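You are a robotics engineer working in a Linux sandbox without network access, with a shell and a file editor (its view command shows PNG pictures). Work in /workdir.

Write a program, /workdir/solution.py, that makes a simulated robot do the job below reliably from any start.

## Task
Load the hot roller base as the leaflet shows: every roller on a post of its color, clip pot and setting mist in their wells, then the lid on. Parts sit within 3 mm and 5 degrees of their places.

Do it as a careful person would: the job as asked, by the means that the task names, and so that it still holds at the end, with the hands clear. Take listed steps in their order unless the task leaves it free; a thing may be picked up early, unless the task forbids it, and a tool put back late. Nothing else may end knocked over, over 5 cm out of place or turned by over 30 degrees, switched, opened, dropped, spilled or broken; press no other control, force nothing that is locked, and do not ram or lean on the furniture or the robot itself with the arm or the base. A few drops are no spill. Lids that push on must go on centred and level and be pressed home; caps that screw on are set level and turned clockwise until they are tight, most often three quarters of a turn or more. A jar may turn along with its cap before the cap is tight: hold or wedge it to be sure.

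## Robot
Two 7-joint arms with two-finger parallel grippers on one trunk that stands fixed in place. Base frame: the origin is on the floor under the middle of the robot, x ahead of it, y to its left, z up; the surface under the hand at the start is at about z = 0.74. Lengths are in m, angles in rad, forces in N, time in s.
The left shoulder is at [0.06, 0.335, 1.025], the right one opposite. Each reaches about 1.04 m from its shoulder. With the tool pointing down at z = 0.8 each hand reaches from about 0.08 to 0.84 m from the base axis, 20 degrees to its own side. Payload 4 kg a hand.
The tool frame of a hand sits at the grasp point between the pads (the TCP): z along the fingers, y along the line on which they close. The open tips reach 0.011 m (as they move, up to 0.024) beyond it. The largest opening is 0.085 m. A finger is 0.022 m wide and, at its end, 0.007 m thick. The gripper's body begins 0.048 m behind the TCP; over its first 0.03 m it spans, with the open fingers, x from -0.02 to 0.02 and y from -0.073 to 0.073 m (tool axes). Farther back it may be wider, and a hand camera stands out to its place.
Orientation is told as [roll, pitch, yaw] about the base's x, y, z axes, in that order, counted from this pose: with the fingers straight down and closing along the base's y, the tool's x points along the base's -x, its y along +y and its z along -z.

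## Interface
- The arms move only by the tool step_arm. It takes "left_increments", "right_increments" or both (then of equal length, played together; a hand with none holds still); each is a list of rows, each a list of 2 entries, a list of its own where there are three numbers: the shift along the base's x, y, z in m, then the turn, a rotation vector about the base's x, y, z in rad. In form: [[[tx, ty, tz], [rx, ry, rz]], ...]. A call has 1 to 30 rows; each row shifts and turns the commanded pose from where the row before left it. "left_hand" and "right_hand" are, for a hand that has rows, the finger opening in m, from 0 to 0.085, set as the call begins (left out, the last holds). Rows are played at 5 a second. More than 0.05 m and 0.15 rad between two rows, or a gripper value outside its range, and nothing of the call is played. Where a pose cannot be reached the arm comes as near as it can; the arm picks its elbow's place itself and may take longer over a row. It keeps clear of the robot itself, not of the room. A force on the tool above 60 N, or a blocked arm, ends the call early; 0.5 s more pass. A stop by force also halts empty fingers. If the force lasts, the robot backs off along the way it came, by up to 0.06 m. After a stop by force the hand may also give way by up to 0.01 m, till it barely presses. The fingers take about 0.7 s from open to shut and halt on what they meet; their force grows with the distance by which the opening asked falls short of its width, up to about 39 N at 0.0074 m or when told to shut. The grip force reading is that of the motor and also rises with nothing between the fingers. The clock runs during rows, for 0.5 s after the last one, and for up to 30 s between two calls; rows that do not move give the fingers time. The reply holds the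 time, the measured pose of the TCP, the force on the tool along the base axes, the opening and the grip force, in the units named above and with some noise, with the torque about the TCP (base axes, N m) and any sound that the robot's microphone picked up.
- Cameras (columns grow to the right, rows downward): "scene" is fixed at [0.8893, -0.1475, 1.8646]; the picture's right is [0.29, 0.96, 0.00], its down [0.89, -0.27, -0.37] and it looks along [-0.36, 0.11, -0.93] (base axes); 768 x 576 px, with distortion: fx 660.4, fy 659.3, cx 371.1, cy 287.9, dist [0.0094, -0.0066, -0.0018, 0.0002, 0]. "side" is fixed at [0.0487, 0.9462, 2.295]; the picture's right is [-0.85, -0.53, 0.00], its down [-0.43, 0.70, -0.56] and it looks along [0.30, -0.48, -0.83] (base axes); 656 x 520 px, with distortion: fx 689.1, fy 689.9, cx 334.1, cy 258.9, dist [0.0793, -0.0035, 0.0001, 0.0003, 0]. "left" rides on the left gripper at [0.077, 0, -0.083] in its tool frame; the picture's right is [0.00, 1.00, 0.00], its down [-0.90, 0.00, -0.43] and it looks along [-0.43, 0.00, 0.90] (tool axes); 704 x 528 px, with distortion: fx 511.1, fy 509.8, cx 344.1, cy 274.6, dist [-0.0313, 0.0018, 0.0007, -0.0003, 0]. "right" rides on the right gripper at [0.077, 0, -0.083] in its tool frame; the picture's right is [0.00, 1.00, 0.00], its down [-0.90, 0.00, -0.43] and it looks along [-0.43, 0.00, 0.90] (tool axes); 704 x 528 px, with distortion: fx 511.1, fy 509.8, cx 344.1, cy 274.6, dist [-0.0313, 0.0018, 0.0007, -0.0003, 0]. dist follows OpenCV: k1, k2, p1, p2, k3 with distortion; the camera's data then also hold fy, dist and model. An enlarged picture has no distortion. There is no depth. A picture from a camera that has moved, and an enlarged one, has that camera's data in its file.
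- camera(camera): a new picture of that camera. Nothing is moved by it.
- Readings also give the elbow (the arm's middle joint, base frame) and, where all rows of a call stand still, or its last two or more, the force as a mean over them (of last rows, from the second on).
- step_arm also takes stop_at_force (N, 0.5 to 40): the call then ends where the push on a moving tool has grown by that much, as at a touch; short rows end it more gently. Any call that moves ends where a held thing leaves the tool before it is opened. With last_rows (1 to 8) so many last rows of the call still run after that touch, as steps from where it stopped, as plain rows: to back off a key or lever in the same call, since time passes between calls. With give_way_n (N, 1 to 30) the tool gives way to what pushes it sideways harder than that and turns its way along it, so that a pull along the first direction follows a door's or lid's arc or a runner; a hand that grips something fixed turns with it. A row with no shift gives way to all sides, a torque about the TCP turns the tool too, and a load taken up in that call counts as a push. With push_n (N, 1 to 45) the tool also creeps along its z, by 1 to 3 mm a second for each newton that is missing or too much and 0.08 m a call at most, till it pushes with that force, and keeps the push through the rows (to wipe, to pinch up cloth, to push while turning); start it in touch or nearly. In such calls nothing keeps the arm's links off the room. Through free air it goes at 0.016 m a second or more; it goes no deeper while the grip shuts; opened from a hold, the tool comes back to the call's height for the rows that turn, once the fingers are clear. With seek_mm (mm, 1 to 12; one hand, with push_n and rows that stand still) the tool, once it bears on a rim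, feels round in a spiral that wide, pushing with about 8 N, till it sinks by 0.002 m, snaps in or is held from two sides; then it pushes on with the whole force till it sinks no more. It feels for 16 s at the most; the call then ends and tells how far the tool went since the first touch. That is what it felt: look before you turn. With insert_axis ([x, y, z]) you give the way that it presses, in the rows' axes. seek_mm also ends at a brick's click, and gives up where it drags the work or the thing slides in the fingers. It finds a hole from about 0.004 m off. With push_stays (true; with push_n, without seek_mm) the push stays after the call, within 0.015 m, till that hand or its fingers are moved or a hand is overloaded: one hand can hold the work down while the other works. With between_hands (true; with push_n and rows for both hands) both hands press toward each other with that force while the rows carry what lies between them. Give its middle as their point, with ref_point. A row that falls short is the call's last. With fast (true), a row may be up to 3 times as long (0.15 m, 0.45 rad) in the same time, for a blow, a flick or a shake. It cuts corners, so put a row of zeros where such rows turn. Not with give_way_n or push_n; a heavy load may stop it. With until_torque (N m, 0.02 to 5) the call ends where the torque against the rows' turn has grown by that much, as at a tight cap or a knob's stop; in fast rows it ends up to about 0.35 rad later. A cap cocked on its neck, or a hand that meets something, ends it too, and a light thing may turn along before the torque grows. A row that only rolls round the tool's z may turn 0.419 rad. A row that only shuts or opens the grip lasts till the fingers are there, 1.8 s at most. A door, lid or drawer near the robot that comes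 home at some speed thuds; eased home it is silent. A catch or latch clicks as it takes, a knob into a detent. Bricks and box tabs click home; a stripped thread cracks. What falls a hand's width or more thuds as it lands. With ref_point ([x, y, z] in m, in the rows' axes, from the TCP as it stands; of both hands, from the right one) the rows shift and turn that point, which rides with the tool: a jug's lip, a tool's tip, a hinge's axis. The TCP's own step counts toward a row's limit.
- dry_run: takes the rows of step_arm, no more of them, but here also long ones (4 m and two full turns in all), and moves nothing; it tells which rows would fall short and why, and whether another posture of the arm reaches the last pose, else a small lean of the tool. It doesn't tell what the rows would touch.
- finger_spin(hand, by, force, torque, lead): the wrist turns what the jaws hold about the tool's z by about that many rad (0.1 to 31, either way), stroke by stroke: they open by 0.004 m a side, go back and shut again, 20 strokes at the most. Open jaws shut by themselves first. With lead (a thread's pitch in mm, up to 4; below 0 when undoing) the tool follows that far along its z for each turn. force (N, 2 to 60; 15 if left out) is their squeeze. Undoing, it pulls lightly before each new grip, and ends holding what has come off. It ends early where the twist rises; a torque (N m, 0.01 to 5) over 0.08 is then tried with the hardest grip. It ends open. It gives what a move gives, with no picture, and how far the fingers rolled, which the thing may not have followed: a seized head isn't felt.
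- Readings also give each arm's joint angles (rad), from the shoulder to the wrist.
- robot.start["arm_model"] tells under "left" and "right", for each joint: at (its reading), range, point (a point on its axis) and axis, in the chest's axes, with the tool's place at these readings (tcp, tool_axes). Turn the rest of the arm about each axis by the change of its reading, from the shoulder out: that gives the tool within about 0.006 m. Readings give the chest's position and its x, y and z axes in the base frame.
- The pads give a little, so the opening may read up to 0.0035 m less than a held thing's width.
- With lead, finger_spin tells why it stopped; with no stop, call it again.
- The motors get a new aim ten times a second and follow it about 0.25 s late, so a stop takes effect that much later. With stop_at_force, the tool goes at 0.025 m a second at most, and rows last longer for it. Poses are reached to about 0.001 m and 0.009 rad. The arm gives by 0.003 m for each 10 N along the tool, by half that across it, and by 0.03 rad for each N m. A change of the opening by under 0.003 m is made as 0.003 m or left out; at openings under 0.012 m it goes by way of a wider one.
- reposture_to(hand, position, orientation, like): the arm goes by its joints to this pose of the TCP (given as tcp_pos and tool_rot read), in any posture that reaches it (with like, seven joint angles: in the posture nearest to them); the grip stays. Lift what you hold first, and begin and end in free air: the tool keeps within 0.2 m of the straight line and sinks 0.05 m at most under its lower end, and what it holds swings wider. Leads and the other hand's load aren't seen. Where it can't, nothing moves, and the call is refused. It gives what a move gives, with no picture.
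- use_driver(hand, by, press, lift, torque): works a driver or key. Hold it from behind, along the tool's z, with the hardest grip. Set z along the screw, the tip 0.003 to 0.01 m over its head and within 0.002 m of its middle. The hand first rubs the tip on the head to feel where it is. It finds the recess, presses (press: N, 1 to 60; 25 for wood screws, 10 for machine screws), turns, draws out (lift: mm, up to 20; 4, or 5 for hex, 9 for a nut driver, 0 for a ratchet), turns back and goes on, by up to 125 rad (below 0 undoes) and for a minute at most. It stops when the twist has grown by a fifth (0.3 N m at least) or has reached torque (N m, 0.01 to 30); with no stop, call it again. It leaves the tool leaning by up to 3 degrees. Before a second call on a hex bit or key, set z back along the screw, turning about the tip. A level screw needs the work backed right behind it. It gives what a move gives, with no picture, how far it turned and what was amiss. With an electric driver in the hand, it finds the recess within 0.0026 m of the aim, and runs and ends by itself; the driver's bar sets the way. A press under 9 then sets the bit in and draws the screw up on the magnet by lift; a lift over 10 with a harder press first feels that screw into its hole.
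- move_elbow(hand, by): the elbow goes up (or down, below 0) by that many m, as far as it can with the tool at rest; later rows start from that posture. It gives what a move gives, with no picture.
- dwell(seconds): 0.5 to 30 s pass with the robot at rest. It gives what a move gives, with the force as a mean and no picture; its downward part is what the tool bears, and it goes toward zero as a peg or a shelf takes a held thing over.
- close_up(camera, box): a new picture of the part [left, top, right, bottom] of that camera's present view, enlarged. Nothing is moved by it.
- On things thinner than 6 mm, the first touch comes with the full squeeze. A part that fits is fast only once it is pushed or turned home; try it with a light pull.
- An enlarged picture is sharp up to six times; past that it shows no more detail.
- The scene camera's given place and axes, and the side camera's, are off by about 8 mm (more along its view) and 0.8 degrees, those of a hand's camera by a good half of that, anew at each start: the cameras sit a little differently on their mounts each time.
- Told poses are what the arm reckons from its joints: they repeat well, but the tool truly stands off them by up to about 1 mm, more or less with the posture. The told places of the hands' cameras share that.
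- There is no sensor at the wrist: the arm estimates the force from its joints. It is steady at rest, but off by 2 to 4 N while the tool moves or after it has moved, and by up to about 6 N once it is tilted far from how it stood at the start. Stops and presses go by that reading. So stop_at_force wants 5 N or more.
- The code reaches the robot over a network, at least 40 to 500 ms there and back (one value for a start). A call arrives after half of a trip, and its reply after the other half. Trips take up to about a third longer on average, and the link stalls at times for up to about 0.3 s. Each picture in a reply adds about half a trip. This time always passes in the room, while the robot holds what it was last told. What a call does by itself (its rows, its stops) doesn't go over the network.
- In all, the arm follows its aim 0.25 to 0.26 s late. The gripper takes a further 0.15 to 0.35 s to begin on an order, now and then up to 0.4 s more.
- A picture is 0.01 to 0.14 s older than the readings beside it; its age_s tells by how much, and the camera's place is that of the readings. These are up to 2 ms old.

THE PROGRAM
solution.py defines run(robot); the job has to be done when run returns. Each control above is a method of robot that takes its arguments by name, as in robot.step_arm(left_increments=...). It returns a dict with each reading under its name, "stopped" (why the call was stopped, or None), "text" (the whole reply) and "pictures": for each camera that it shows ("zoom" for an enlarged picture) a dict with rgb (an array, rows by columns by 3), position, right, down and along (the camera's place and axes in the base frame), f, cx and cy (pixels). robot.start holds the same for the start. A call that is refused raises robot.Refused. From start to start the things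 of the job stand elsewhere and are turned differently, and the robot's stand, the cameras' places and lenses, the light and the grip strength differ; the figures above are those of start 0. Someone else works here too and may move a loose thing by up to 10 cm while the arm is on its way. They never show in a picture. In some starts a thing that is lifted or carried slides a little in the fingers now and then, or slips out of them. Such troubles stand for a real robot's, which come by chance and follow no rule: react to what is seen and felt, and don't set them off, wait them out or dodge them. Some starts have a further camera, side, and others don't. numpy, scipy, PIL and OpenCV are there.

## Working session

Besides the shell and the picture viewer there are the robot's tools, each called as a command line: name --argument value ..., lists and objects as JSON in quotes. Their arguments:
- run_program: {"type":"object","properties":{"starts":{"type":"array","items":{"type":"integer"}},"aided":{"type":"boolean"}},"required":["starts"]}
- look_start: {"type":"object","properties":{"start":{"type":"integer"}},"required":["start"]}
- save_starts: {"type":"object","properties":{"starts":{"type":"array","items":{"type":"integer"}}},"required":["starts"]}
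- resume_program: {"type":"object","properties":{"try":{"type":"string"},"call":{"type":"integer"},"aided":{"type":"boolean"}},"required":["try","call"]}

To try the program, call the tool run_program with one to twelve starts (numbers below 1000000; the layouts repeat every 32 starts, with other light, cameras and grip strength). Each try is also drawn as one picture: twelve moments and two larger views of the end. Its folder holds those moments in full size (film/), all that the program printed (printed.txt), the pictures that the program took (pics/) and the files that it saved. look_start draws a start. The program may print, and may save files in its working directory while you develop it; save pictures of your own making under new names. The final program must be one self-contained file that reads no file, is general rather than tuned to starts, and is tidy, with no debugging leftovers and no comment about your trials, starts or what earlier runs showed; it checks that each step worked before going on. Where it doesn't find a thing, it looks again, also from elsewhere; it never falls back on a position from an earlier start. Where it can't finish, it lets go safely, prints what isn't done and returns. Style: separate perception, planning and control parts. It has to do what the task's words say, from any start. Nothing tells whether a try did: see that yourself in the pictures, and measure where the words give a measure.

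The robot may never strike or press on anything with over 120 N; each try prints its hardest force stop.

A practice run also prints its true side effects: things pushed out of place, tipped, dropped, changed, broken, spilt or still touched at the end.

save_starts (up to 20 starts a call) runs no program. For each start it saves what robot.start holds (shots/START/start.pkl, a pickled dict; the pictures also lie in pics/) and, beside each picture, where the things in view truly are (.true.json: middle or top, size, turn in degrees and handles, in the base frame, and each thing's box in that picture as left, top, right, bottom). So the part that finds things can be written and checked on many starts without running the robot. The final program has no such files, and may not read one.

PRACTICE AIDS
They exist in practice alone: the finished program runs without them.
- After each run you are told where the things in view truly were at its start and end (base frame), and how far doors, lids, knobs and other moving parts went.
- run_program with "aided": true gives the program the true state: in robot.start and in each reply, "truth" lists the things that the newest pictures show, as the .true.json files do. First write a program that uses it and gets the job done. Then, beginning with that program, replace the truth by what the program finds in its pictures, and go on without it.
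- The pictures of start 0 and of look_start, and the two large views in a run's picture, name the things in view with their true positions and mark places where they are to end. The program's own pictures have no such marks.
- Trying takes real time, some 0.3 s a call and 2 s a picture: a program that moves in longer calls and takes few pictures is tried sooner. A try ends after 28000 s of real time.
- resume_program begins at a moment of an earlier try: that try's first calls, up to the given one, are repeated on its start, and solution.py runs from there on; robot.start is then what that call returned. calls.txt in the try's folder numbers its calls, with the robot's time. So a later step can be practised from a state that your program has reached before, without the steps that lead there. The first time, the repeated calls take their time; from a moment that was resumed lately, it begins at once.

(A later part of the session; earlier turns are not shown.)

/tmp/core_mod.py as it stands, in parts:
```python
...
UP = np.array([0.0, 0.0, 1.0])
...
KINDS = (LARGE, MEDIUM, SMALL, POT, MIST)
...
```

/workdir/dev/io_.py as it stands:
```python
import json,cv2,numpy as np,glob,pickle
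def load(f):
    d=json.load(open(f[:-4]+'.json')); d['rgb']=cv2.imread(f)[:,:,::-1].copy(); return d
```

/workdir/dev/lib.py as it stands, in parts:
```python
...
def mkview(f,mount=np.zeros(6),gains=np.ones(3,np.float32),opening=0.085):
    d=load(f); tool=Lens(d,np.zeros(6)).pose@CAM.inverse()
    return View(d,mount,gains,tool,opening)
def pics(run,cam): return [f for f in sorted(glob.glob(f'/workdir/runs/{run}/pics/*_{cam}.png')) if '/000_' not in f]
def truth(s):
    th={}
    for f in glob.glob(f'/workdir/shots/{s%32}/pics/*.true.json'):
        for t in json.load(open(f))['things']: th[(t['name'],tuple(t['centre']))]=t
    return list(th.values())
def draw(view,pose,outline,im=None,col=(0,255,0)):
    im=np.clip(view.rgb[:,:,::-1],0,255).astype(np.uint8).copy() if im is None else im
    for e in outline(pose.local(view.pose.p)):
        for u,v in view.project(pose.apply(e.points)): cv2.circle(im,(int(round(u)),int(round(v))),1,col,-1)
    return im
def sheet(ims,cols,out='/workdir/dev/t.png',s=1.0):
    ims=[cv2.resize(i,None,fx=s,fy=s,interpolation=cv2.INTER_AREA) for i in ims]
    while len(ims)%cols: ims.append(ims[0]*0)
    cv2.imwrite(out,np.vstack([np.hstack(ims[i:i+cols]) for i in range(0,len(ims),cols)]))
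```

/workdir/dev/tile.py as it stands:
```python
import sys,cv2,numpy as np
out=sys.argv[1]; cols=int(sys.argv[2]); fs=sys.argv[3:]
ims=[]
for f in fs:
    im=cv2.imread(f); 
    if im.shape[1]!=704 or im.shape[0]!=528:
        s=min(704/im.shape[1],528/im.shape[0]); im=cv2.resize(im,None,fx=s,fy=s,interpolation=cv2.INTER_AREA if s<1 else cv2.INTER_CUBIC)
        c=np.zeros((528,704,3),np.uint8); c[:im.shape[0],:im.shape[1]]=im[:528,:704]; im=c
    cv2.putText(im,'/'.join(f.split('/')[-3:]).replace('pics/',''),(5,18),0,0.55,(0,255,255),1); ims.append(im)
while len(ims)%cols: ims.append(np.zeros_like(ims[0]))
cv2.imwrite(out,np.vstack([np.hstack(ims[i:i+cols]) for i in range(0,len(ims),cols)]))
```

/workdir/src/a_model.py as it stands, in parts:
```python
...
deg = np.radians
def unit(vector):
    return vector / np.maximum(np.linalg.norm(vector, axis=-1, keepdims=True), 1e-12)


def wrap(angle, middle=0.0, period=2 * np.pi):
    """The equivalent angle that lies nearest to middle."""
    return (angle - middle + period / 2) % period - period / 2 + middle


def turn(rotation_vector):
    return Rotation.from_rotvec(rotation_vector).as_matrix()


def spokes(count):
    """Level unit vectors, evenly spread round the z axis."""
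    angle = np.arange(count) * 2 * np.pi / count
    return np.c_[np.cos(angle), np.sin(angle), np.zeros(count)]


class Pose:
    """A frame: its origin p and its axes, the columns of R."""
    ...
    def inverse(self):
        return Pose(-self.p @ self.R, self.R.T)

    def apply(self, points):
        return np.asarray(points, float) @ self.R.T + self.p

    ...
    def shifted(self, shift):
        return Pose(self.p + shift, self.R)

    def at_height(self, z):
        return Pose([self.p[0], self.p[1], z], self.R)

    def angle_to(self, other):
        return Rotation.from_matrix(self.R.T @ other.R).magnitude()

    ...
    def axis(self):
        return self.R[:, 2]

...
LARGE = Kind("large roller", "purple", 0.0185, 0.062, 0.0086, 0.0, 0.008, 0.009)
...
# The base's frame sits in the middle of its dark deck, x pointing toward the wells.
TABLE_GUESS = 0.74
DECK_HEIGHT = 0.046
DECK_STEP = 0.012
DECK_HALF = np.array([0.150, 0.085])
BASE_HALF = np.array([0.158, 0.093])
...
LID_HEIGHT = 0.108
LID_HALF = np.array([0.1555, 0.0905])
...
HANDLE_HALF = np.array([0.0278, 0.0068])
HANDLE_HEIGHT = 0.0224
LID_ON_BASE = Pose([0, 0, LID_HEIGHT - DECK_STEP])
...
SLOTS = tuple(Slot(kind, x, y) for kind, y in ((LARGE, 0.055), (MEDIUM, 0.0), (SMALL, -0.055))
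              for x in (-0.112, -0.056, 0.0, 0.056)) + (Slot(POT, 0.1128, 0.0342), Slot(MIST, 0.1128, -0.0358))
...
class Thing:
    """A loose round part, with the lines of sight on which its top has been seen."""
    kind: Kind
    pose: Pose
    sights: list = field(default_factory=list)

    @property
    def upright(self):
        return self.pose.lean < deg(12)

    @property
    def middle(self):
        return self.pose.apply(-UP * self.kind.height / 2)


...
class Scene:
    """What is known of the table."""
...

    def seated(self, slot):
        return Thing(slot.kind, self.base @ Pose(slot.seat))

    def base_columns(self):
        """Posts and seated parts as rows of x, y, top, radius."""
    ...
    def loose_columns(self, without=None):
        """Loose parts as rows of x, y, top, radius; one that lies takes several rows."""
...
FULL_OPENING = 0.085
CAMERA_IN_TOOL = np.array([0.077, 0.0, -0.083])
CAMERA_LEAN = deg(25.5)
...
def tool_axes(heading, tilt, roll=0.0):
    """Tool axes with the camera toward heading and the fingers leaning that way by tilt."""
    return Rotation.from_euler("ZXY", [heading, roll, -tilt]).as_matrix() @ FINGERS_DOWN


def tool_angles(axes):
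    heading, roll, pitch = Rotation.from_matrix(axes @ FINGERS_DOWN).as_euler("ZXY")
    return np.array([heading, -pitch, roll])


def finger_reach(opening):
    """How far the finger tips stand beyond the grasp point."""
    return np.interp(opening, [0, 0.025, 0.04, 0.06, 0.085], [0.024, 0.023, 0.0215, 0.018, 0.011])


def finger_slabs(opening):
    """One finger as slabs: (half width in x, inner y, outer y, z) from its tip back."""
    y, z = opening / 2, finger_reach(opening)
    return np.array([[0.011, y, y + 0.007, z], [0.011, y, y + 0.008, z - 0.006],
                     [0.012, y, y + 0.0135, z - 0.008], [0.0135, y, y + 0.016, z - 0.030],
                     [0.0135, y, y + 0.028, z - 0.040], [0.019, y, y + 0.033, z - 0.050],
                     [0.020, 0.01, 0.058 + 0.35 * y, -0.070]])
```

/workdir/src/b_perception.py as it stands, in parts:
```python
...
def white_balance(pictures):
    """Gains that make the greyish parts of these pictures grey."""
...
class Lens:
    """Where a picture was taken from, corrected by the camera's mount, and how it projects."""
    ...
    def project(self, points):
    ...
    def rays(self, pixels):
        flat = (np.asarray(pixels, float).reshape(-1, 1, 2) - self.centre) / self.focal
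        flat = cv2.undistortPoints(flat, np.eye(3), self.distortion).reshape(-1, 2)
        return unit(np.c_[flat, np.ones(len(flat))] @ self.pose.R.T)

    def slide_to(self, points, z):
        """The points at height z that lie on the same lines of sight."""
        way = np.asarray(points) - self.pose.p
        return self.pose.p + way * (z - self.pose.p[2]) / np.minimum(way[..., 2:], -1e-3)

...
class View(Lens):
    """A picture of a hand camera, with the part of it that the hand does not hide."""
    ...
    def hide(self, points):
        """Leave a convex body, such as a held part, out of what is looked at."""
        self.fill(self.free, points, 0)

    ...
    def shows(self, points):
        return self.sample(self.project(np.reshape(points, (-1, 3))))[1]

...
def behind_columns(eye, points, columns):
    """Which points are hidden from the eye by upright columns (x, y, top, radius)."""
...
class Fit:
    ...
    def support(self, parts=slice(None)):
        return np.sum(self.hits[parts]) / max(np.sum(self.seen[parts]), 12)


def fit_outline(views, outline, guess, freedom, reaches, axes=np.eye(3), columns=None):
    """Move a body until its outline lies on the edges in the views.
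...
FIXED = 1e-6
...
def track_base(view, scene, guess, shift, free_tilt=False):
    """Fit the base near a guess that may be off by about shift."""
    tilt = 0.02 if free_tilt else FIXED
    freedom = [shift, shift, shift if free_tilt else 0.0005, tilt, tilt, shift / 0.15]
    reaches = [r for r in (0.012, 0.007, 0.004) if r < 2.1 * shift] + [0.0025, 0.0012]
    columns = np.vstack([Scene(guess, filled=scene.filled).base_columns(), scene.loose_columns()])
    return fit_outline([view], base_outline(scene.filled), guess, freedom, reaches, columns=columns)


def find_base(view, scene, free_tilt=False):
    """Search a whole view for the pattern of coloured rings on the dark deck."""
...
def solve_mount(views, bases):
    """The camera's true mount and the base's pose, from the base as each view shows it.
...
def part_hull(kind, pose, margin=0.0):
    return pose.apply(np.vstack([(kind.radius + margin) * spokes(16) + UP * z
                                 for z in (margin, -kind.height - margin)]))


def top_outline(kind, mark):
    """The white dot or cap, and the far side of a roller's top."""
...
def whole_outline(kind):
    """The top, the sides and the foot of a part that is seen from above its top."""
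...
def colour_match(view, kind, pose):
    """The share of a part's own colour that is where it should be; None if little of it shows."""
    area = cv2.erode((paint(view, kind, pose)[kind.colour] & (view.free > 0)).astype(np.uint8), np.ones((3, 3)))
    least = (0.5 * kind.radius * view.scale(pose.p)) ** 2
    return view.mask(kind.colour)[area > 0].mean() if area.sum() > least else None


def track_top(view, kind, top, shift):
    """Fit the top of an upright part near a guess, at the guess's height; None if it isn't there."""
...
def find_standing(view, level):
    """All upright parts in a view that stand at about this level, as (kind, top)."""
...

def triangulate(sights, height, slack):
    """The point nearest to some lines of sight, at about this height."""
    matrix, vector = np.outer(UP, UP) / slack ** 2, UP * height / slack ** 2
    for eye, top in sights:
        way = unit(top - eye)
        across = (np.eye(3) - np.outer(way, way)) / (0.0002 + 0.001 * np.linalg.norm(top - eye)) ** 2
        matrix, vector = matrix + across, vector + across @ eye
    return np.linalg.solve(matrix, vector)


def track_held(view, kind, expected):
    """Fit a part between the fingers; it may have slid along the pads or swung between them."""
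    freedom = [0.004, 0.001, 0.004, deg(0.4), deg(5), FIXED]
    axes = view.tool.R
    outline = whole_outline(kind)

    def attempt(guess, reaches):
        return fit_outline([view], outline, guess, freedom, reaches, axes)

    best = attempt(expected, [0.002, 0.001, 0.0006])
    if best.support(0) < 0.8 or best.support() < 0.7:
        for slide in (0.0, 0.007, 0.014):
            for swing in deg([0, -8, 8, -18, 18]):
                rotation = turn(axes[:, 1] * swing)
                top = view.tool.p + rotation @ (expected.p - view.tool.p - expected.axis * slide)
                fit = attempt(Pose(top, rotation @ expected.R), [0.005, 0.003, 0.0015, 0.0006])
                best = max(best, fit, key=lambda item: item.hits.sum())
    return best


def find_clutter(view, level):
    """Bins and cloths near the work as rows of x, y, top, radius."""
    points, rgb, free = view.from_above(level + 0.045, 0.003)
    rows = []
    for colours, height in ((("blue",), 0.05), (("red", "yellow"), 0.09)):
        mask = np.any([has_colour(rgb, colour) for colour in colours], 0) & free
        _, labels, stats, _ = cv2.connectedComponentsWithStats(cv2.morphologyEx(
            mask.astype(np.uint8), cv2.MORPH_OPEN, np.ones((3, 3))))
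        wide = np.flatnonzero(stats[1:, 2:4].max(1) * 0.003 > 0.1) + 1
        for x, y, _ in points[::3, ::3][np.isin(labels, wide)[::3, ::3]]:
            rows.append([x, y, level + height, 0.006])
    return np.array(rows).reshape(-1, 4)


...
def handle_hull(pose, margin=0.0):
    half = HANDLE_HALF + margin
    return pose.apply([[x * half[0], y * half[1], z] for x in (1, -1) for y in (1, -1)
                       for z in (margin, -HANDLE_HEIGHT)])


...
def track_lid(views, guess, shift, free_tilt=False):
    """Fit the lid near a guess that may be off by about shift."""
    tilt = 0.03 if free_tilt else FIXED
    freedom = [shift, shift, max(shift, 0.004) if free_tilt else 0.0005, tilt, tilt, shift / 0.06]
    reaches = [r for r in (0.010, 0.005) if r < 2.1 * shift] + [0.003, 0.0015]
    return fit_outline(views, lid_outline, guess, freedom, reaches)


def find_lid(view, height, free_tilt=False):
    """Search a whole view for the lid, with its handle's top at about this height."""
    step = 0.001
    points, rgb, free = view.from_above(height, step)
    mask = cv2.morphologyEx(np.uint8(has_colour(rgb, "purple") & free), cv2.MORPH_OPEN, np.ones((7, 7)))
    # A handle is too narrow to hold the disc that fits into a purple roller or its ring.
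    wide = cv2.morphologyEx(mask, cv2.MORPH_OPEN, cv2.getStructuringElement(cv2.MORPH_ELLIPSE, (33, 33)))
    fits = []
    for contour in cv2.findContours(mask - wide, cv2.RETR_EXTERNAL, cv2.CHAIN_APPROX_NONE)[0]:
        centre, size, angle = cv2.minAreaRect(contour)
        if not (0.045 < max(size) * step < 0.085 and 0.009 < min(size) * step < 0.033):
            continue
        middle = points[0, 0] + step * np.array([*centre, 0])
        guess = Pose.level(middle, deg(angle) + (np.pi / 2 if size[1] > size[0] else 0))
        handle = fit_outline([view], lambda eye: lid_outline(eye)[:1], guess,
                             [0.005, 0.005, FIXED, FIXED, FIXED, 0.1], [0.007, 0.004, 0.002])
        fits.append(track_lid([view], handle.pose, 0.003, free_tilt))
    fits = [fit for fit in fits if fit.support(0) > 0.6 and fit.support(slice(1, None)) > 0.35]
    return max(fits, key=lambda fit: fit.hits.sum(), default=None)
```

```bash
cd /workdir; sed -i 's/fit.support(0) > 0.6 and fit.support(slice(1, None)) > 0.35\]/fit.support(0) > 0.3 and fit.support(slice(1, None)) > 0.4]/' src/b_perception.py; cd dev; cat > t6.py <<'EOF'
from lib import *
np.set_printoptions(suppress=True,precision=2,linewidth=200)
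m=np.load('/tmp/m0.npy'); ims=[]
fs=pics('005_start0','left'); print([f[-12:-9] for f in fs])
g=white_balance([load(f) for f in pics('004_start0','left')[8:12]])
for i in ('012','014','026','029','087','107','132','151'):
    best=None
    for k in KINDS:
        v=mkview(f'/workdir/runs/005_start0/pics/{i}_left.png',m,g,2*k.radius)
        t0=time.time(); ex=Pose(v.tool.p+UP*k.grip); fit=track_held(v,k,ex); dt=time.time()-t0
        c=colour_match(v,k,fit.pose) or 0
        sc=fit.support(0)+c
        if best is None or sc>best[0]: best=(sc,k,fit,v,ex,c,dt)
    sc,k,fit,v,ex,c,dt=best
    print(i,k.name,fit.hits,fit.seen,round(c,2),'tilt',np.degrees(tool_angles(v.tool.R)),'d',(fit.pose.p-ex.p)@v.tool.R*1000,'lean',np.degrees(fit.pose.axis@v.tool.R[:,:2]-UP@v.tool.R[:,:2]),'sp',fit.spread*1000,round(dt,2))
    ims.append(draw(v,fit.pose,whole_outline(k))[150:,150:560])
sheet(ims,4,s=1.1)
EOF
python3 t6.py
```

```text
['006', '008', '012', '014', '026', '029', '032', '035', '037', '041', '043', '047', '049', '053', '055', '058', '061', '064', '067', '070', '073', '076', '078', '081', '084', '087', '090', '093', '096', '098', '101', '104', '107', '109', '113', '117', '120', '122', '126', '128', '132', '134', '138', '140', '142', '146', '148', '151', '154', '157', '159']
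012 large roller [48  2 31] [48.  5. 31.] 0.99 tilt [-70.03  25.53   0.12] d [-2.11  0.58  1.35] lean [-0.76  0.54] sp [0.13 0.02 0.13 1.36 1.1  0.  ] 0.02
014 large roller [48  2 31] [48.  4. 31.] 0.98 tilt [-69.55  25.23  -0.29] d [-2.08  0.52  1.39] lean [-0.47  0.12] sp [0.13 0.02 0.13 1.27 1.08 0.  ] 0.02
026 large roller [48  4 10] [48.  4. 31.] 1.0 tilt [-9.69 24.93 -0.16] d [-1.93  0.57  1.31] lean [-0.12 -0.  ] sp [0.12 0.02 0.12 2.65 1.37 0.  ] 0.02
029 large roller [48  4 11] [48.  5. 31.] 1.0 tilt [-10.25  24.95  -0.14] d [-1.97  0.55  1.3 ] lean [-0.05  0.05] sp [0.12 0.02 0.12 3.27 1.52 0.  ] 0.02
087 medium roller [48 10 14] [48. 11. 34.] 1.0 tilt [-9.73 24.95 -0.15] d [-0.49  0.49  1.92] lean [-0.36 -0.07] sp [0.14 0.02 0.13 1.93 1.33 0.  ] 0.02
107 small roller [48 11 25] [48. 14. 38.] 0.98 tilt [-9.96 25.11 -0.22] d [1.52 0.41 0.22] lean [-4.15 -0.08] sp [0.18 0.03 0.17 1.9  1.48 0.  ] 0.36
132 clip pot [24 23] [28. 25.] 0 tilt [-32.1   24.75  -0.2 ] d [-1.61  0.4   3.2 ] lean [-0.86 -0.06] sp [0.1  0.07 0.16 3.01 1.47 0.  ] 0.01
151 setting mist [33 21 30 17] [49. 34. 32. 34.] 0.92 tilt [-31.97  25.11   0.16] d [ 1.77  0.56 -2.11] lean [-0.22  0.37] sp [0.13 0.03 0.14 1.39 1.21 0.  ] 0.4
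```

View /workdir/dev/t.png

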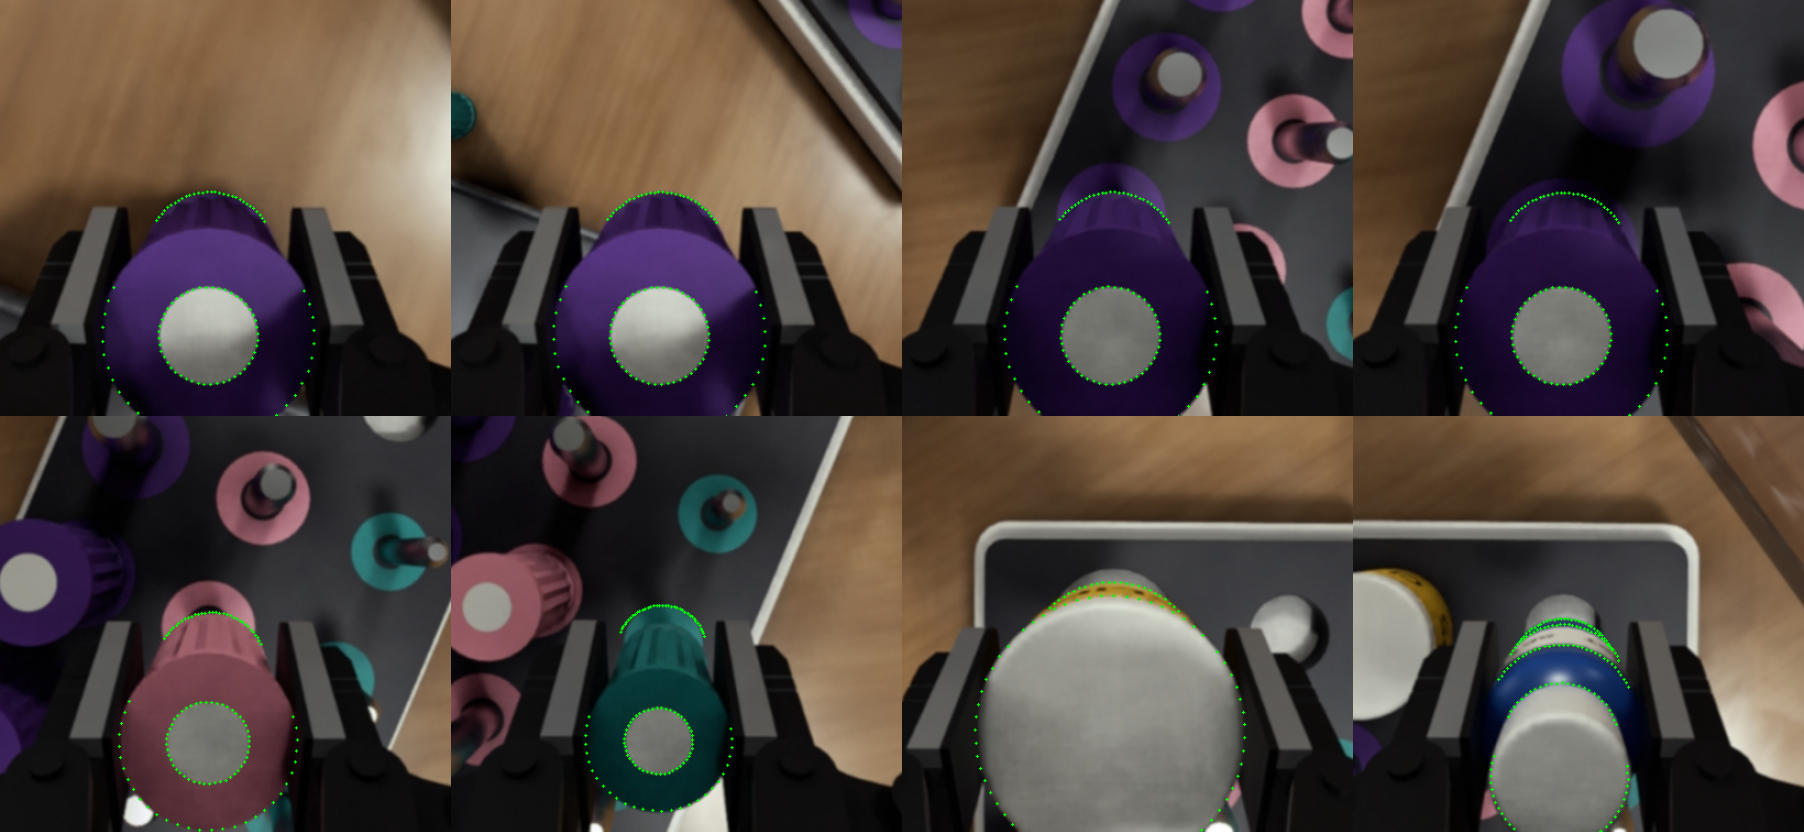

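```bash
cd /workdir; grep -n "0.88\|0.882" runs/006_start3/printed.txt | cut -c1-330 | head -5; tail -12 runs/006_start3/printed.txt | cut -c1-260; python3 - <<'EOF'
import pickle
s=pickle.load(open('shots/3/start.pkl','rb')); print(s.keys()); print(s['arm_model']['left']['range']); print(s['chest position'],s['chest axes'])
import glob
for i in range(16):
    s=pickle.load(open(f'shots/{i}/start.pkl','rb')); print(i,s['left_tcp_pos'],s['right_tcp_pos'],s['left_joint angles'][6],s['right_joint angles'][6],s['chest position'])
EOF
python3 dev/tile.py dev/t.png 4 shots/{1,2,4,5,7,9,10,12}/pics/000_scene.png; python3 -c "
import cv2; im=cv2.imread('/workdir/dev/t.png'); cv2.imwrite('/workdir/dev/t.png',cv2.resize(im,None,fx=0.7,fy=0.7,interpolation=cv2.INTER_AREA))"
```

```text
28:right t=67.4 goal [0.585 0.12  0.88 ] 1.57 0.35 err mm [1.4 0.5 7.6] rot [-0.002 -0.002 -0.002] F [-1.7 -1.1  7.8] gap 0.0141 gf 43.4 q [ 0.48  0.93 -0.24  0.99 -0.11  1.03  1.01] None []
30:right t=69.9 goal [0.5864 0.1205 0.8876] 1.57 0.35 err mm [ 0.5 -0.2 -4.4] rot [-0.003 -0.     0.006] F [0.4 0.1 6.7] gap 0.0352 gf 0.0 q [ 0.48  0.94 -0.24  0.99 -0.1   1.04  1.02] None []
right t=60.7 goal [ 0.5  -0.2   0.98] 1.57 0.35 err mm [ 0.2 -0.2  0.6] rot [ 0.007 -0.008 -0.003] F [ 1.1 -0.1 -1.4] gap 0.0141 gf 43.7 q [-0.17  0.41 -0.31  1.65 -0.26  1.06  1.58] None []
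right t=63.4 goal [0.585 0.12  0.98 ] 1.57 0.35 err mm [-0.9  1.4 -0.7] rot [-0.     0.008  0.007] F [ 1.2 -0.8 -2.4] gap 0.0141 gf 43.9 q [ 0.5   0.87 -0.23  0.81 -0.12  1.28  0.97] None []
   truth [('hot rolle', [0.585, 0.12, 0.787], -90.0, 0), ('roller se', [0.584, 0.121, 0.92], -90.0, 0)]
right t=65.4 goal [0.585 0.12  0.91 ] 1.57 0.35 err mm [-0.4 -0.7  0.4] rot [ 0.002 -0.005 -0.002] F [ 0.2  0.3 -2.2] gap 0.0141 gf 44.1 q [ 0.48  0.9  -0.24  0.98 -0.11  1.07  1.  ] None []
   truth [('hot rolle', [0.585, 0.12, 0.787], -90.0, 0), ('roller se', [0.585, 0.119, 0.851], -90.0, 1)]
right t=67.4 goal [0.585 0.12  0.88 ] 1.57 0.35 err mm [1.4 0.5 7.6] rot [-0.002 -0.002 -0.002] F [-1.7 -1.1  7.8] gap 0.0141 gf 43.4 q [ 0.48  0.93 -0.24  0.99 -0.11  1.03  1.01] None []
   truth [('hot rolle', [0.585, 0.12, 0.787], -90.0, 0), ('roller se', [0.586, 0.12, 0.828], -90.0, 0)]
right t=69.9 goal [0.5864 0.1205 0.8876] 1.57 0.35 err mm [ 0.5 -0.2 -4.4] rot [-0.003 -0.     0.006] F [0.4 0.1 6.7] gap 0.0352 gf 0.0 q [ 0.48  0.94 -0.24  0.99 -0.1   1.04  1.02] None []
right t=71.3 goal [0.585 0.12  0.98 ] 1.57 0.35 err mm [-1.2  0.2 -2.6] rot [-0.     0.007 -0.003] F [-0.3  0.4  0.2] gap 0.0352 gf 0.0 q [ 0.49  0.86 -0.24  0.83 -0.1   1.26  0.96] None []
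   truth [('hot rolle', [0.585, 0.12, 0.787], -90.0, 0), ('roller se', [0.584, 0.12, 0.828], -90.0, 0)]
right t=72.9 goal [0.585  0.0885 1.0793] 1.57 0.44 err mm [ 0.  -0.4 -0.7] rot [ 0.002 -0.006  0.002] F [0.5 0.2 1.5] gap 0.0352 gf 0.1 q [ 0.4   0.76 -0.29  0.75 -0.16  1.4   1.  ] None []
   truth [('hot rolle', [0.585, 0.12, 0.787], -90.0, 0), ('roller se', [0.584, 0.12, 0.828], -90.0, 0)]
dict_keys(['stopped', 'text', 'time_s', 'left_tcp_pos', 'left_tool_rot', 'left_force', 'left_ft_torque', 'left_finger_gap', 'left_gripper_force', 'left_joint angles', 'left_elbow', 'right_tcp_pos', 'right_tool_rot', 'right_force', 'right_ft_torque', 'right_finger_gap', 'right_gripper_force', 'right_joint angles', 'right_elbow', 'chest position', 'chest axes', 'pictures', 'arm_model'])
[[-3.05433, 3.05433], [-2.19911, 2.19911], [-3.05433, 3.05433], [0.03491, 2.53073], [-3.05433, 3.05433], [-2.04204, 2.04204], [-3.05433, 3.05433]]
[-0.0001, 0.0, 1.0248] [[1.0, 0.0, 0.0], [0.0, 1.0, 0.0], [0.0, 0.0, 1.0]]
0 [0.4178, 0.1928, 1.0832] [0.53, -0.1181, 1.0277] 2.695 2.452 [0.0001, -0.0002, 1.0249]
1 [0.464, 0.4225, 1.1058] [0.3744, -0.0369, 1.0584] -2.512 2.377 [-0.0001, 0.0, 1.0248]
2 [0.5037, 0.2028, 1.0208] [0.5064, -0.1969, 1.04] 2.492 2.524 [-0.0001, 0.0001, 1.0248]
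3 [0.5, 0.5623, 1.0113] [0.4583, -0.0376, 0.9986] -2.391 2.431 [-0.0001, 0.0, 1.0248]
4 [0.4539, 0.2983, 1.0882] [0.4399, -0.1331, 1.0768] 2.358 2.457 [-0.0002, 0.0, 1.025]
5 [0.4583, 0.2928, 1.069] [0.4536, -0.0743, 1.0982] 2.374 2.499 [-0.0002, -0.0, 1.0247]
6 [0.4854, 0.244, 1.0467] [0.4408, -0.1328, 1.0816] 2.791 2.491 [-0.0001, 0.0001, 1.0249]
7 [0.4951, 0.3849, 1.0186] [0.4446, -0.1168, 1.0499] -2.505 2.438 [-0.0002, 0.0, 1.0248]
8 [0.4997, 0.4925, 1.0335] [0.3759, 0.0176, 1.0876] -2.513 2.313 [0.0, 0.0001, 1.0247]
9 [0.5, 0.3791, 1.0411] [0.3733, -0.0506, 1.0678] -2.679 2.365 [0.0001, -0.0, 1.0248]
10 [0.463, 0.423, 1.0382] [0.3748, -0.0352, 1.0092] -2.529 2.361 [0.0, -0.0002, 1.0247]
11 [0.4631, 0.5197, 1.1027] [0.3732, -0.043, 1.105] -2.473 2.41 [-0.0, -0.0001, 1.0249]
12 [0.4901, 0.3912, 0.9992] [0.4549, -0.0658, 1.0318] -2.756 2.414 [0.0001, 0.0, 1.0247]
13 [0.4908, 0.2335, 1.0381] [0.5006, -0.2121, 1.048] 2.787 2.553 [-0.0, -0.0, 1.0249]
14 [0.4711, 0.2712, 1.0776] [0.4511, -0.0892, 1.0822] 2.731 2.461 [0.0001, -0.0001, 1.0248]
15 [0.4859, 0.2426, 1.0624] [0.5198, -0.1582, 1.0209] 2.805 2.517 [-0.0001, -0.0002, 1.0247]
```

View /workdir/dev/t.png

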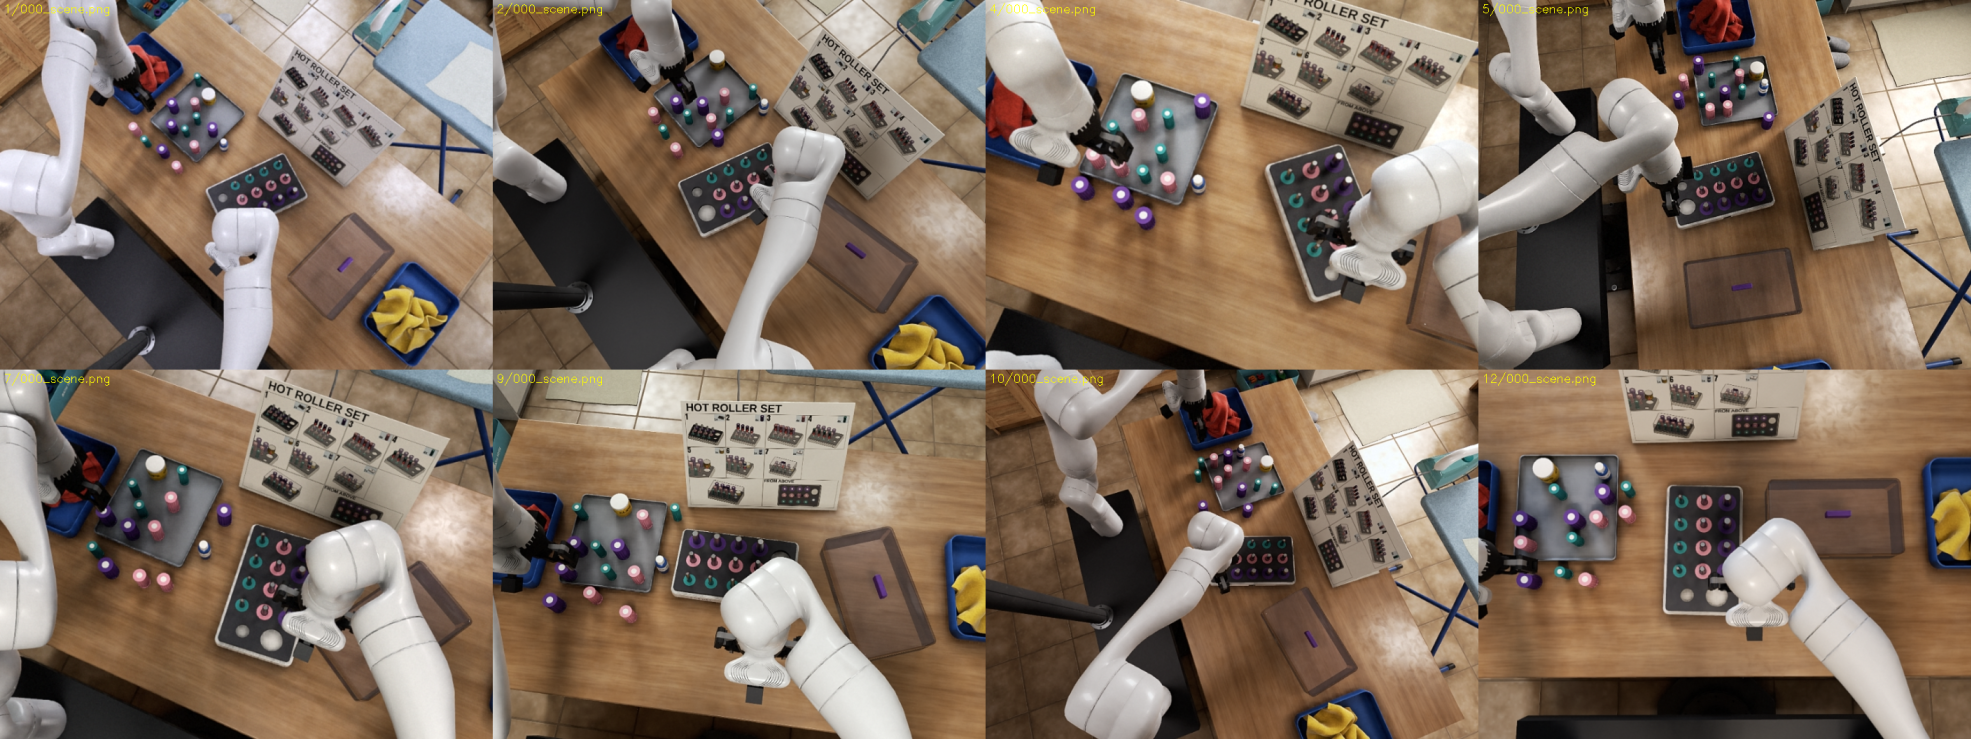

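```bash
cd /workdir/dev; cat > t7.py <<'EOF'
from lib import *
np.set_printoptions(suppress=True,precision=3,linewidth=200)
C={9:((493,370),[(682,402),(856,401),(837,509),(687,505)]),7:((0,370),[(269,376),(450,436),(401,529),(240,487)]),1:((0,0),[(295,45),(405,127),(346,186),(257,114)]),10:((986,370),[(1353,440),(1410,562),(1329,586),(1294,489)]),5:((1478,0),[(1856,76),(1905,228),(1813,249),(1784,131)])}
for s,(o,c) in C.items():
    d=load(f'/workdir/shots/{s}/pics/000_scene.png'); L=Lens(d,np.zeros(6)); k=0.7*min(704/d['rgb'].shape[1],528/d['rgb'].shape[0])
    px=(np.array(c)-o)/k; r=L.rays(px); b=L.slide_to(L.pose.p+r[2:],0.74); w=unit(b[0]-b[1])
    tops=[L.pose.p+r[i]*((b[j]-L.pose.p)@w)/(r[i]@w) for i,j in ((0,1),(1,0))]
    def res(x):
        n=np.cross(w,UP); n*=np.sign(n[0]); t=b+x[0]*n+x[1]*UP
        return (L.project(t[::-1])-px[:2]).ravel()
    x=least_squares(res,[0.1,0.2]).x
    B=[t for t in truth(s) if 'base' in t['name']][0]
    print(s,b[:,:2].ravel(),np.linalg.norm(b[0]-b[1]).round(3),'back,up',x,'base',B['centre'],B['yaw'])
EOF
python3 t7.py; python3 - <<'EOF'
import sys; sys.path.insert(0,'/workdir/dev')
from lib import *
for s in range(16):
    T=truth(s); B=[t for t in T if 'base' in t['name']][0]; l=[t for t in T if 'lid' in t['name']][0]; far=max((t for t in T if t not in (B,l)),key=lambda t:t['centre'][0])
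    print(s,B['centre'][:2],B['yaw'],l['centre'][:2],l['yaw'],far['name'][:6],far['centre'][:2])
EOF
```

```text
9 [ 0.839 -0.262  0.795  0.159] 0.423 back,up [0.163 0.242] base [0.63, 0.024, 0.787] -91.0
7 [ 0.824 -0.279  0.774  0.153] 0.435 back,up [0.157 0.231] base [0.531, -0.024, 0.787] -174.0
1 [ 0.816 -0.148  0.808  0.287] 0.435 back,up [0.168 0.241] base [0.552, 0.051, 0.787] 159.0
10 [ 0.747 -0.167  0.781  0.245] 0.414 back,up [0.15 0.26] base [0.525, 0.015, 0.787] 161.0
5 [ 0.839 -0.224  0.834  0.188] 0.411 back,up [0.142 0.277] base [0.567, 0.002, 0.787] -174.0
0 [0.518, -0.038] -32.0 [0.608, -0.381] -86.0 settin [0.738, 0.208]
1 [0.552, 0.051] 159.0 [0.559, -0.313] -3.0 small  [0.728, 0.511]
2 [0.498, -0.042] 166.0 [0.621, -0.397] -78.0 small  [0.744, 0.174]
3 [0.585, 0.12] -90.0 [0.572, -0.228] 91.0 settin [0.734, 0.451]
4 [0.564, -0.127] -144.0 [0.554, -0.436] -180.0 large  [0.727, 0.221]
5 [0.567, 0.002] -174.0 [0.581, -0.304] 179.0 settin [0.773, 0.34]
6 [0.689, -0.057] 76.0 [0.644, -0.356] 3.0 settin [0.832, 0.303]
7 [0.531, -0.024] -174.0 [0.55, -0.311] -33.0 small  [0.731, 0.302]
8 [0.607, 0.179] 174.0 [0.693, -0.201] 114.0 small  [0.845, 0.314]
9 [0.63, 0.024] -91.0 [0.598, -0.329] -161.0 clip p [0.778, 0.366]
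10 [0.525, 0.015] 161.0 [0.6, -0.313] -81.0 clip p [0.725, 0.375]
11 [0.519, 0.098] -133.0 [0.535, -0.274] -72.0 small  [0.741, 0.499]
12 [0.565, 0.025] 179.0 [0.632, -0.284] -90.0 clip p [0.763, 0.415]
13 [0.599, -0.143] -172.0 [0.708, -0.42] -9.0 clip p [0.813, 0.365]
14 [0.606, 0.002] 23.0 [0.72, -0.36] -152.0 clip p [0.823, 0.407]
15 [0.557, -0.141] 6.0 [0.539, -0.438] -151.0 small  [0.731, 0.193]
```

```bash
cd /workdir; python3 - <<'EOF'
p='src/a_model.py'; s=open(p).read()
s=s.replace('''    """A loose round part, with the lines of sight on which its top has been seen."""
    kind: Kind
    pose: Pose
    sights: list = field(default_factory=list)
''','''    """A loose round part, with how far off the camera was that told its pose."""
    kind: Kind
    pose: Pose
    distance: float = 1.0
''')
s=s.replace('''    def seated(self, slot):
        return Thing(slot.kind, self.base @ Pose(slot.seat))

''','''    def loose(self, kind):
        return [thing for thing in self.things if thing.kind is kind]

    def open_slots(self, kind):
        return [slot for slot in SLOTS if slot.kind is kind and slot not in self.filled]

    def on_base(self, point, margin=0.0):
        return np.all(np.abs(self.base.local(point)[:2]) < BASE_HALF + margin)

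''')
s=s.replace("TABLE_GUESS = 0.74\n","TABLE_GUESS = 0.74\nTRAY_FLOOR = 0.004\n")
open(p,'w').write(s)
p='src/b_perception.py'; s=open(p).read()
a=s.index('def triangulate'); b=s.index('def track_held')
s=s[:a]+'''def note_things(scene, view):
    """Bring the scene's loose parts in line with a view. Returns those that it shows."""
    columns = scene.base_columns()
    shown = []
    for kind, top in find_standing(view, scene.table + TRAY_FLOOR / 2):
        if scene.on_base(top, 0.5 * kind.radius) or behind_columns(view.pose.p, top[None], columns)[0]:
            continue
        seen = Thing(kind, Pose(top), np.linalg.norm(top - view.pose.p))
        known = [thing for thing in scene.loose(kind) if np.linalg.norm(thing.pose.p - top) < kind.radius]
        if not known:
            scene.things.append(seen)
        elif seen.distance < known[0].distance + 0.02 or np.linalg.norm(known[0].pose.p - top) > 0.005:
            known[0].pose, known[0].distance = seen.pose, seen.distance
        shown.append(known[0] if known else seen)
    for thing in [thing for thing in scene.things if thing not in shown]:
        kind, top = thing.kind, thing.pose.p
        if not view.shows(top + 0.7 * kind.radius * spokes(8)).all():
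            continue
        top = track_top(view, kind, top, 0.003)
        if top is not None:
            thing.pose = Pose(top)
            shown.append(thing)
        elif (colour_match(view, kind, thing.pose) or 0) < 0.35:
            scene.things.remove(thing)
    return shown


def slot_is_filled(view, base, slot):
    """Whether a part sits in the slot; None if the view doesn't tell."""
    kind, seat = slot.kind, base.apply(slot.seat)
    if not view.shows(seat + 0.7 * kind.mark * spokes(8)).all():
        return None
    top = track_top(view, kind, seat, 0.002)
    match = colour_match(view, kind, Pose(seat if top is None else top))
    if top is not None and np.linalg.norm(top - seat) < 0.003 and (match is None or match > 0.7 or kind.cap):
        return True
    return False if match is not None and match < 0.4 else None


'''+s[b:]
s=s.replace("freedom = [shift, shift, shift if free_tilt else 0.0005, tilt, tilt, shift / 0.15]","freedom = [shift, shift, shift if free_tilt else FIXED, tilt, tilt, shift / 0.15]")
s=s.replace('''def find_clutter(''','''def has_slid(view, kind, expected):
    """Whether a held part's top has left the place between the fingers where it was."""
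    fit = fit_outline([view], top_outline(kind, kind.mark), expected, [0.002] * 3 + [FIXED] * 3,
                      [0.002, 0.001, 0.0006])
    shift = view.project(fit.pose.p) - view.project(expected.p)
    return fit.support(0) < 0.5 or np.linalg.norm(shift) > 2.5 or abs((fit.pose.p - expected.p)[2]) > 0.002


def find_clutter(''')
s=s.replace('''def find_lid(''','''def track_held_lid(view, expected):
    """Fit the lid as it hangs between the fingers."""
    freedom = [0.003, 0.003, 0.003, deg(2), deg(2), deg(1)]
    fits = [fit_outline([view], lid_outline, expected, freedom, reaches)
            for reaches in ([0.003, 0.002, 0.001], [0.012, 0.007, 0.004, 0.002, 0.001])]
    return max(fits, key=lambda fit: fit.hits.sum())


def find_lid(''')
open(p,'w').write(s)
EOF
cat > src/c_planning.py <<'EOF'


# ======================================================================================
# Planning
# ======================================================================================

WRIST_BACK = 0.3095
WRIST_RANGE = (0.30, 0.712)
HEADING_RANGE = deg(115)
PLUMB_TILT = deg(25)        # the hand's camera then looks straight down
ROW_SHIFT, ROW_TURN = 0.04, 0.13
ROOM_TO_TAKE, ROOM_TO_LEAVE = 0.013, 0.008
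AMPLE_CLEARANCE = 0.007
TALLEST = DECK_HEIGHT + LARGE.height
HEADROOM = 0.022


class Reach:
    """Which tool poses an arm can take, judged by where they put its wrist."""

    def __init__(self, shoulder):
        self.shoulder = shoulder

    def bearing(self, point):
        return np.arctan2(point[1] - self.shoulder[1], point[0] - self.shoulder[0])

    def headings(self, point, step=deg(5)):
        return self.bearing(point) + np.arange(-HEADING_RANGE, HEADING_RANGE + step / 2, step)

    def angles(self, tool):
        """Heading, tilt and roll, with the heading counted from the arm's own direction."""
        heading, tilt, roll = tool_angles(tool.R)
        return np.array([wrap(heading, self.bearing(tool.p)), tilt, roll])

    def twist(self, tool):
        return abs(self.angles(tool)[0] - self.bearing(tool.p))

    def wrist(self, tool):
        return tool.p - WRIST_BACK * tool.axis - self.shoulder

    def allows(self, tool, lift=0.0):
        return all(WRIST_RANGE[0] <= np.linalg.norm(self.wrist(tool) + UP * rise) <= WRIST_RANGE[1]
                   for rise in (0.0, lift))

    def nearest(self, tool, slack=0.0):
        """The pose itself, or the nearest one at its height that the arm reaches."""
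        wrist = self.wrist(tool)
        length = np.clip(np.linalg.norm(wrist), WRIST_RANGE[0] - slack, WRIST_RANGE[1] + slack)
        level = wrist * [1, 1, 0]
        return tool.shifted(unit(level) * np.sqrt(max(length ** 2 - wrist[2] ** 2, 0.01)) - level)

    def path(self, start, start_angles, goal, step=ROW_SHIFT):
        """Poses a row apart along the straight way to the goal, bent where that is out of reach."""
        swing = self.angles(goal) - start_angles
        count = int(max(1, np.ceil(np.linalg.norm(goal.p - start.p) / step),
                        np.ceil(np.linalg.norm(swing) / ROW_TURN)))
        while True:
            poses = [self.nearest(Pose(start.p + share * (goal.p - start.p),
                                       tool_axes(*(start_angles + share * swing))), 0.01)
                     for share in np.arange(1, count) / count] + [goal]
            if count > 200 or all(np.linalg.norm(a.p - b.p) < 0.048 and a.angle_to(b) < 0.145
                                  for a, b in zip([start] + poses, poses)):
                return poses
            count += 1 + count // 5


# ---- looking --------------------------------------------------------------------------

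def looking_at(target, distance, heading, tilt):
    axes = tool_axes(heading, tilt)
    sight = axes @ [-np.sin(CAMERA_LEAN), 0, np.cos(CAMERA_LEAN)]
    return Pose(target - distance * sight - axes @ CAMERA_IN_TOOL, axes)


def plan_look(reach, target, distance, heading=None):
    """A pose from which the camera sees the target, from as straight above as the arm reaches."""
    heading = reach.bearing(target) if heading is None else heading
    poses = [looking_at(target, distance, heading, tilt) for tilt in deg([25, 32, 18, 39, 46])]
    return next((pose for pose in poses if reach.allows(pose)), reach.nearest(poses[-1]))


def plan_calibration(reach, target, count=5):
    """Poses that look at the target from directions as unlike as the arm reaches."""
    poses = [looking_at(target, 0.31, reach.bearing(target) + heading, tilt)
             for heading in deg([-60, -40, -20, 0, 20, 40, 60]) for tilt in deg([5, 15, 25, 35, 45, 55, 65])]
    poses = [pose for pose in poses if reach.allows(pose) and pose.p[2] > target[2] + 0.13]
    least_tilt = min(reach.angles(pose)[1] for pose in poses)
    poses = [pose for pose in poses if reach.angles(pose)[1] < least_tilt + deg(45)]
    chosen = [min(poses, key=lambda pose: reach.angles(pose)[0] + 3 * reach.angles(pose)[1])]
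    while len(chosen) < count:
        chosen.append(max(poses, key=lambda pose: min(pose.angle_to(other) for other in chosen)))
    return sorted(chosen, key=lambda pose: reach.angles(pose)[0])


def search_places(reach, level):
    """Points that together cover the table as far as an arm sees it, its own side first."""
    side = np.sign(reach.shoulder[1])
    return [np.array([x, side * y, level]) for x, y in
            ((0.54, 0.36), (0.74, 0.33), (0.60, 0.10), (0.62, 0.58), (0.40, 0.15), (0.42, 0.55),
             (0.80, 0.10), (0.52, -0.10))]


def parking(reach, table):
    place = np.array([0.40, np.sign(reach.shoulder[1]) * 0.55, table + 0.30])
    return Pose(place, tool_axes(reach.bearing(place), PLUMB_TILT))


# ---- room for the hand ----------------------------------------------------------------

def box_points(low, high, spacing=0.009):
    axes = [np.linspace(a, b, 2 + int((b - a) / spacing)) for a, b in zip(low, high)]
    grid = np.stack(np.meshgrid(*axes), -1).reshape(-1, 3)
    return grid[np.any(np.isclose(grid, low) | np.isclose(grid, high), 1)]


PALM_POINTS = np.vstack([box_points((-0.02, -0.04, -0.075), (0.02, 0.04, -0.048)),
                         box_points((-0.056, -0.04, -0.125), (0.06, 0.04, -0.074), 0.014),
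                         box_points((0.06, -0.025, -0.125), (0.102, 0.025, -0.070), 0.014)])


def hand_points(opening):
    slabs = finger_slabs(opening)
    layers = np.vstack([np.linspace(a, b, 1 + int((a[3] - b[3]) / 0.006), endpoint=False)
                        for a, b in zip(slabs, slabs[1:])] + [slabs[-1:]])
    fingers = [[share * half, side * y, z] for half, inner, outer, z in layers
               for share in (-1, -0.35, 0.35, 1) for y in (inner, outer) for side in (1, -1)]
    return np.vstack([fingers, PALM_POINTS])


class Obstacles:
    """All that stands on the table, as upright columns and blocks."""

    def __init__(self, scene, without=None):
        columns = scene.base_columns()
        if isinstance(without, Slot):
            columns = columns[np.linalg.norm(columns[:, :2] - scene.base.apply(without.mouth)[:2], axis=1) > 0.01]
        self.columns = np.vstack([columns, scene.loose_columns(without), scene.clutter])
        self.blocks = [(scene.base, DECK_HALF), (scene.base.shifted(-UP * DECK_STEP), BASE_HALF)]
        if scene.lid is not None:
            self.blocks += [(scene.lid, HANDLE_HALF), (scene.lid.shifted(-UP * HANDLE_HEIGHT), LID_HALF)]
        self.table = scene.table

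    def clearance(self, points, enough=0.02):
        """How far these points stay from everything, when they come straight down."""
        points = points[points[:, 2] < self.table + TALLEST + enough]
        if len(points) == 0:
            return enough
        low, high = points.min(0) - 0.03 - enough, points.max(0) + 0.03 + enough
        columns = self.columns[np.all((self.columns[:, :2] > low[:2]) & (self.columns[:, :2] < high[:2]), 1)]
        aside = np.hypot(points[:, :1] - columns[:, 0], points[:, 1:2] - columns[:, 1]) - columns[:, 3]
        gaps = [np.maximum(aside, points[:, 2:] - columns[:, 2]).min(initial=enough)]
        for pose, half in self.blocks:
            local = pose.local(points)
            gaps.append(np.maximum((np.abs(local[:, :2]) - half).max(1), local[:, 2]).min())
        return min(gaps)


# ---- taking and placing round parts ---------------------------------------------------

@dataclass
class Plan:
    tool: Pose
    clearance: float
    merit: float


def usual_hold(kind, tilt):
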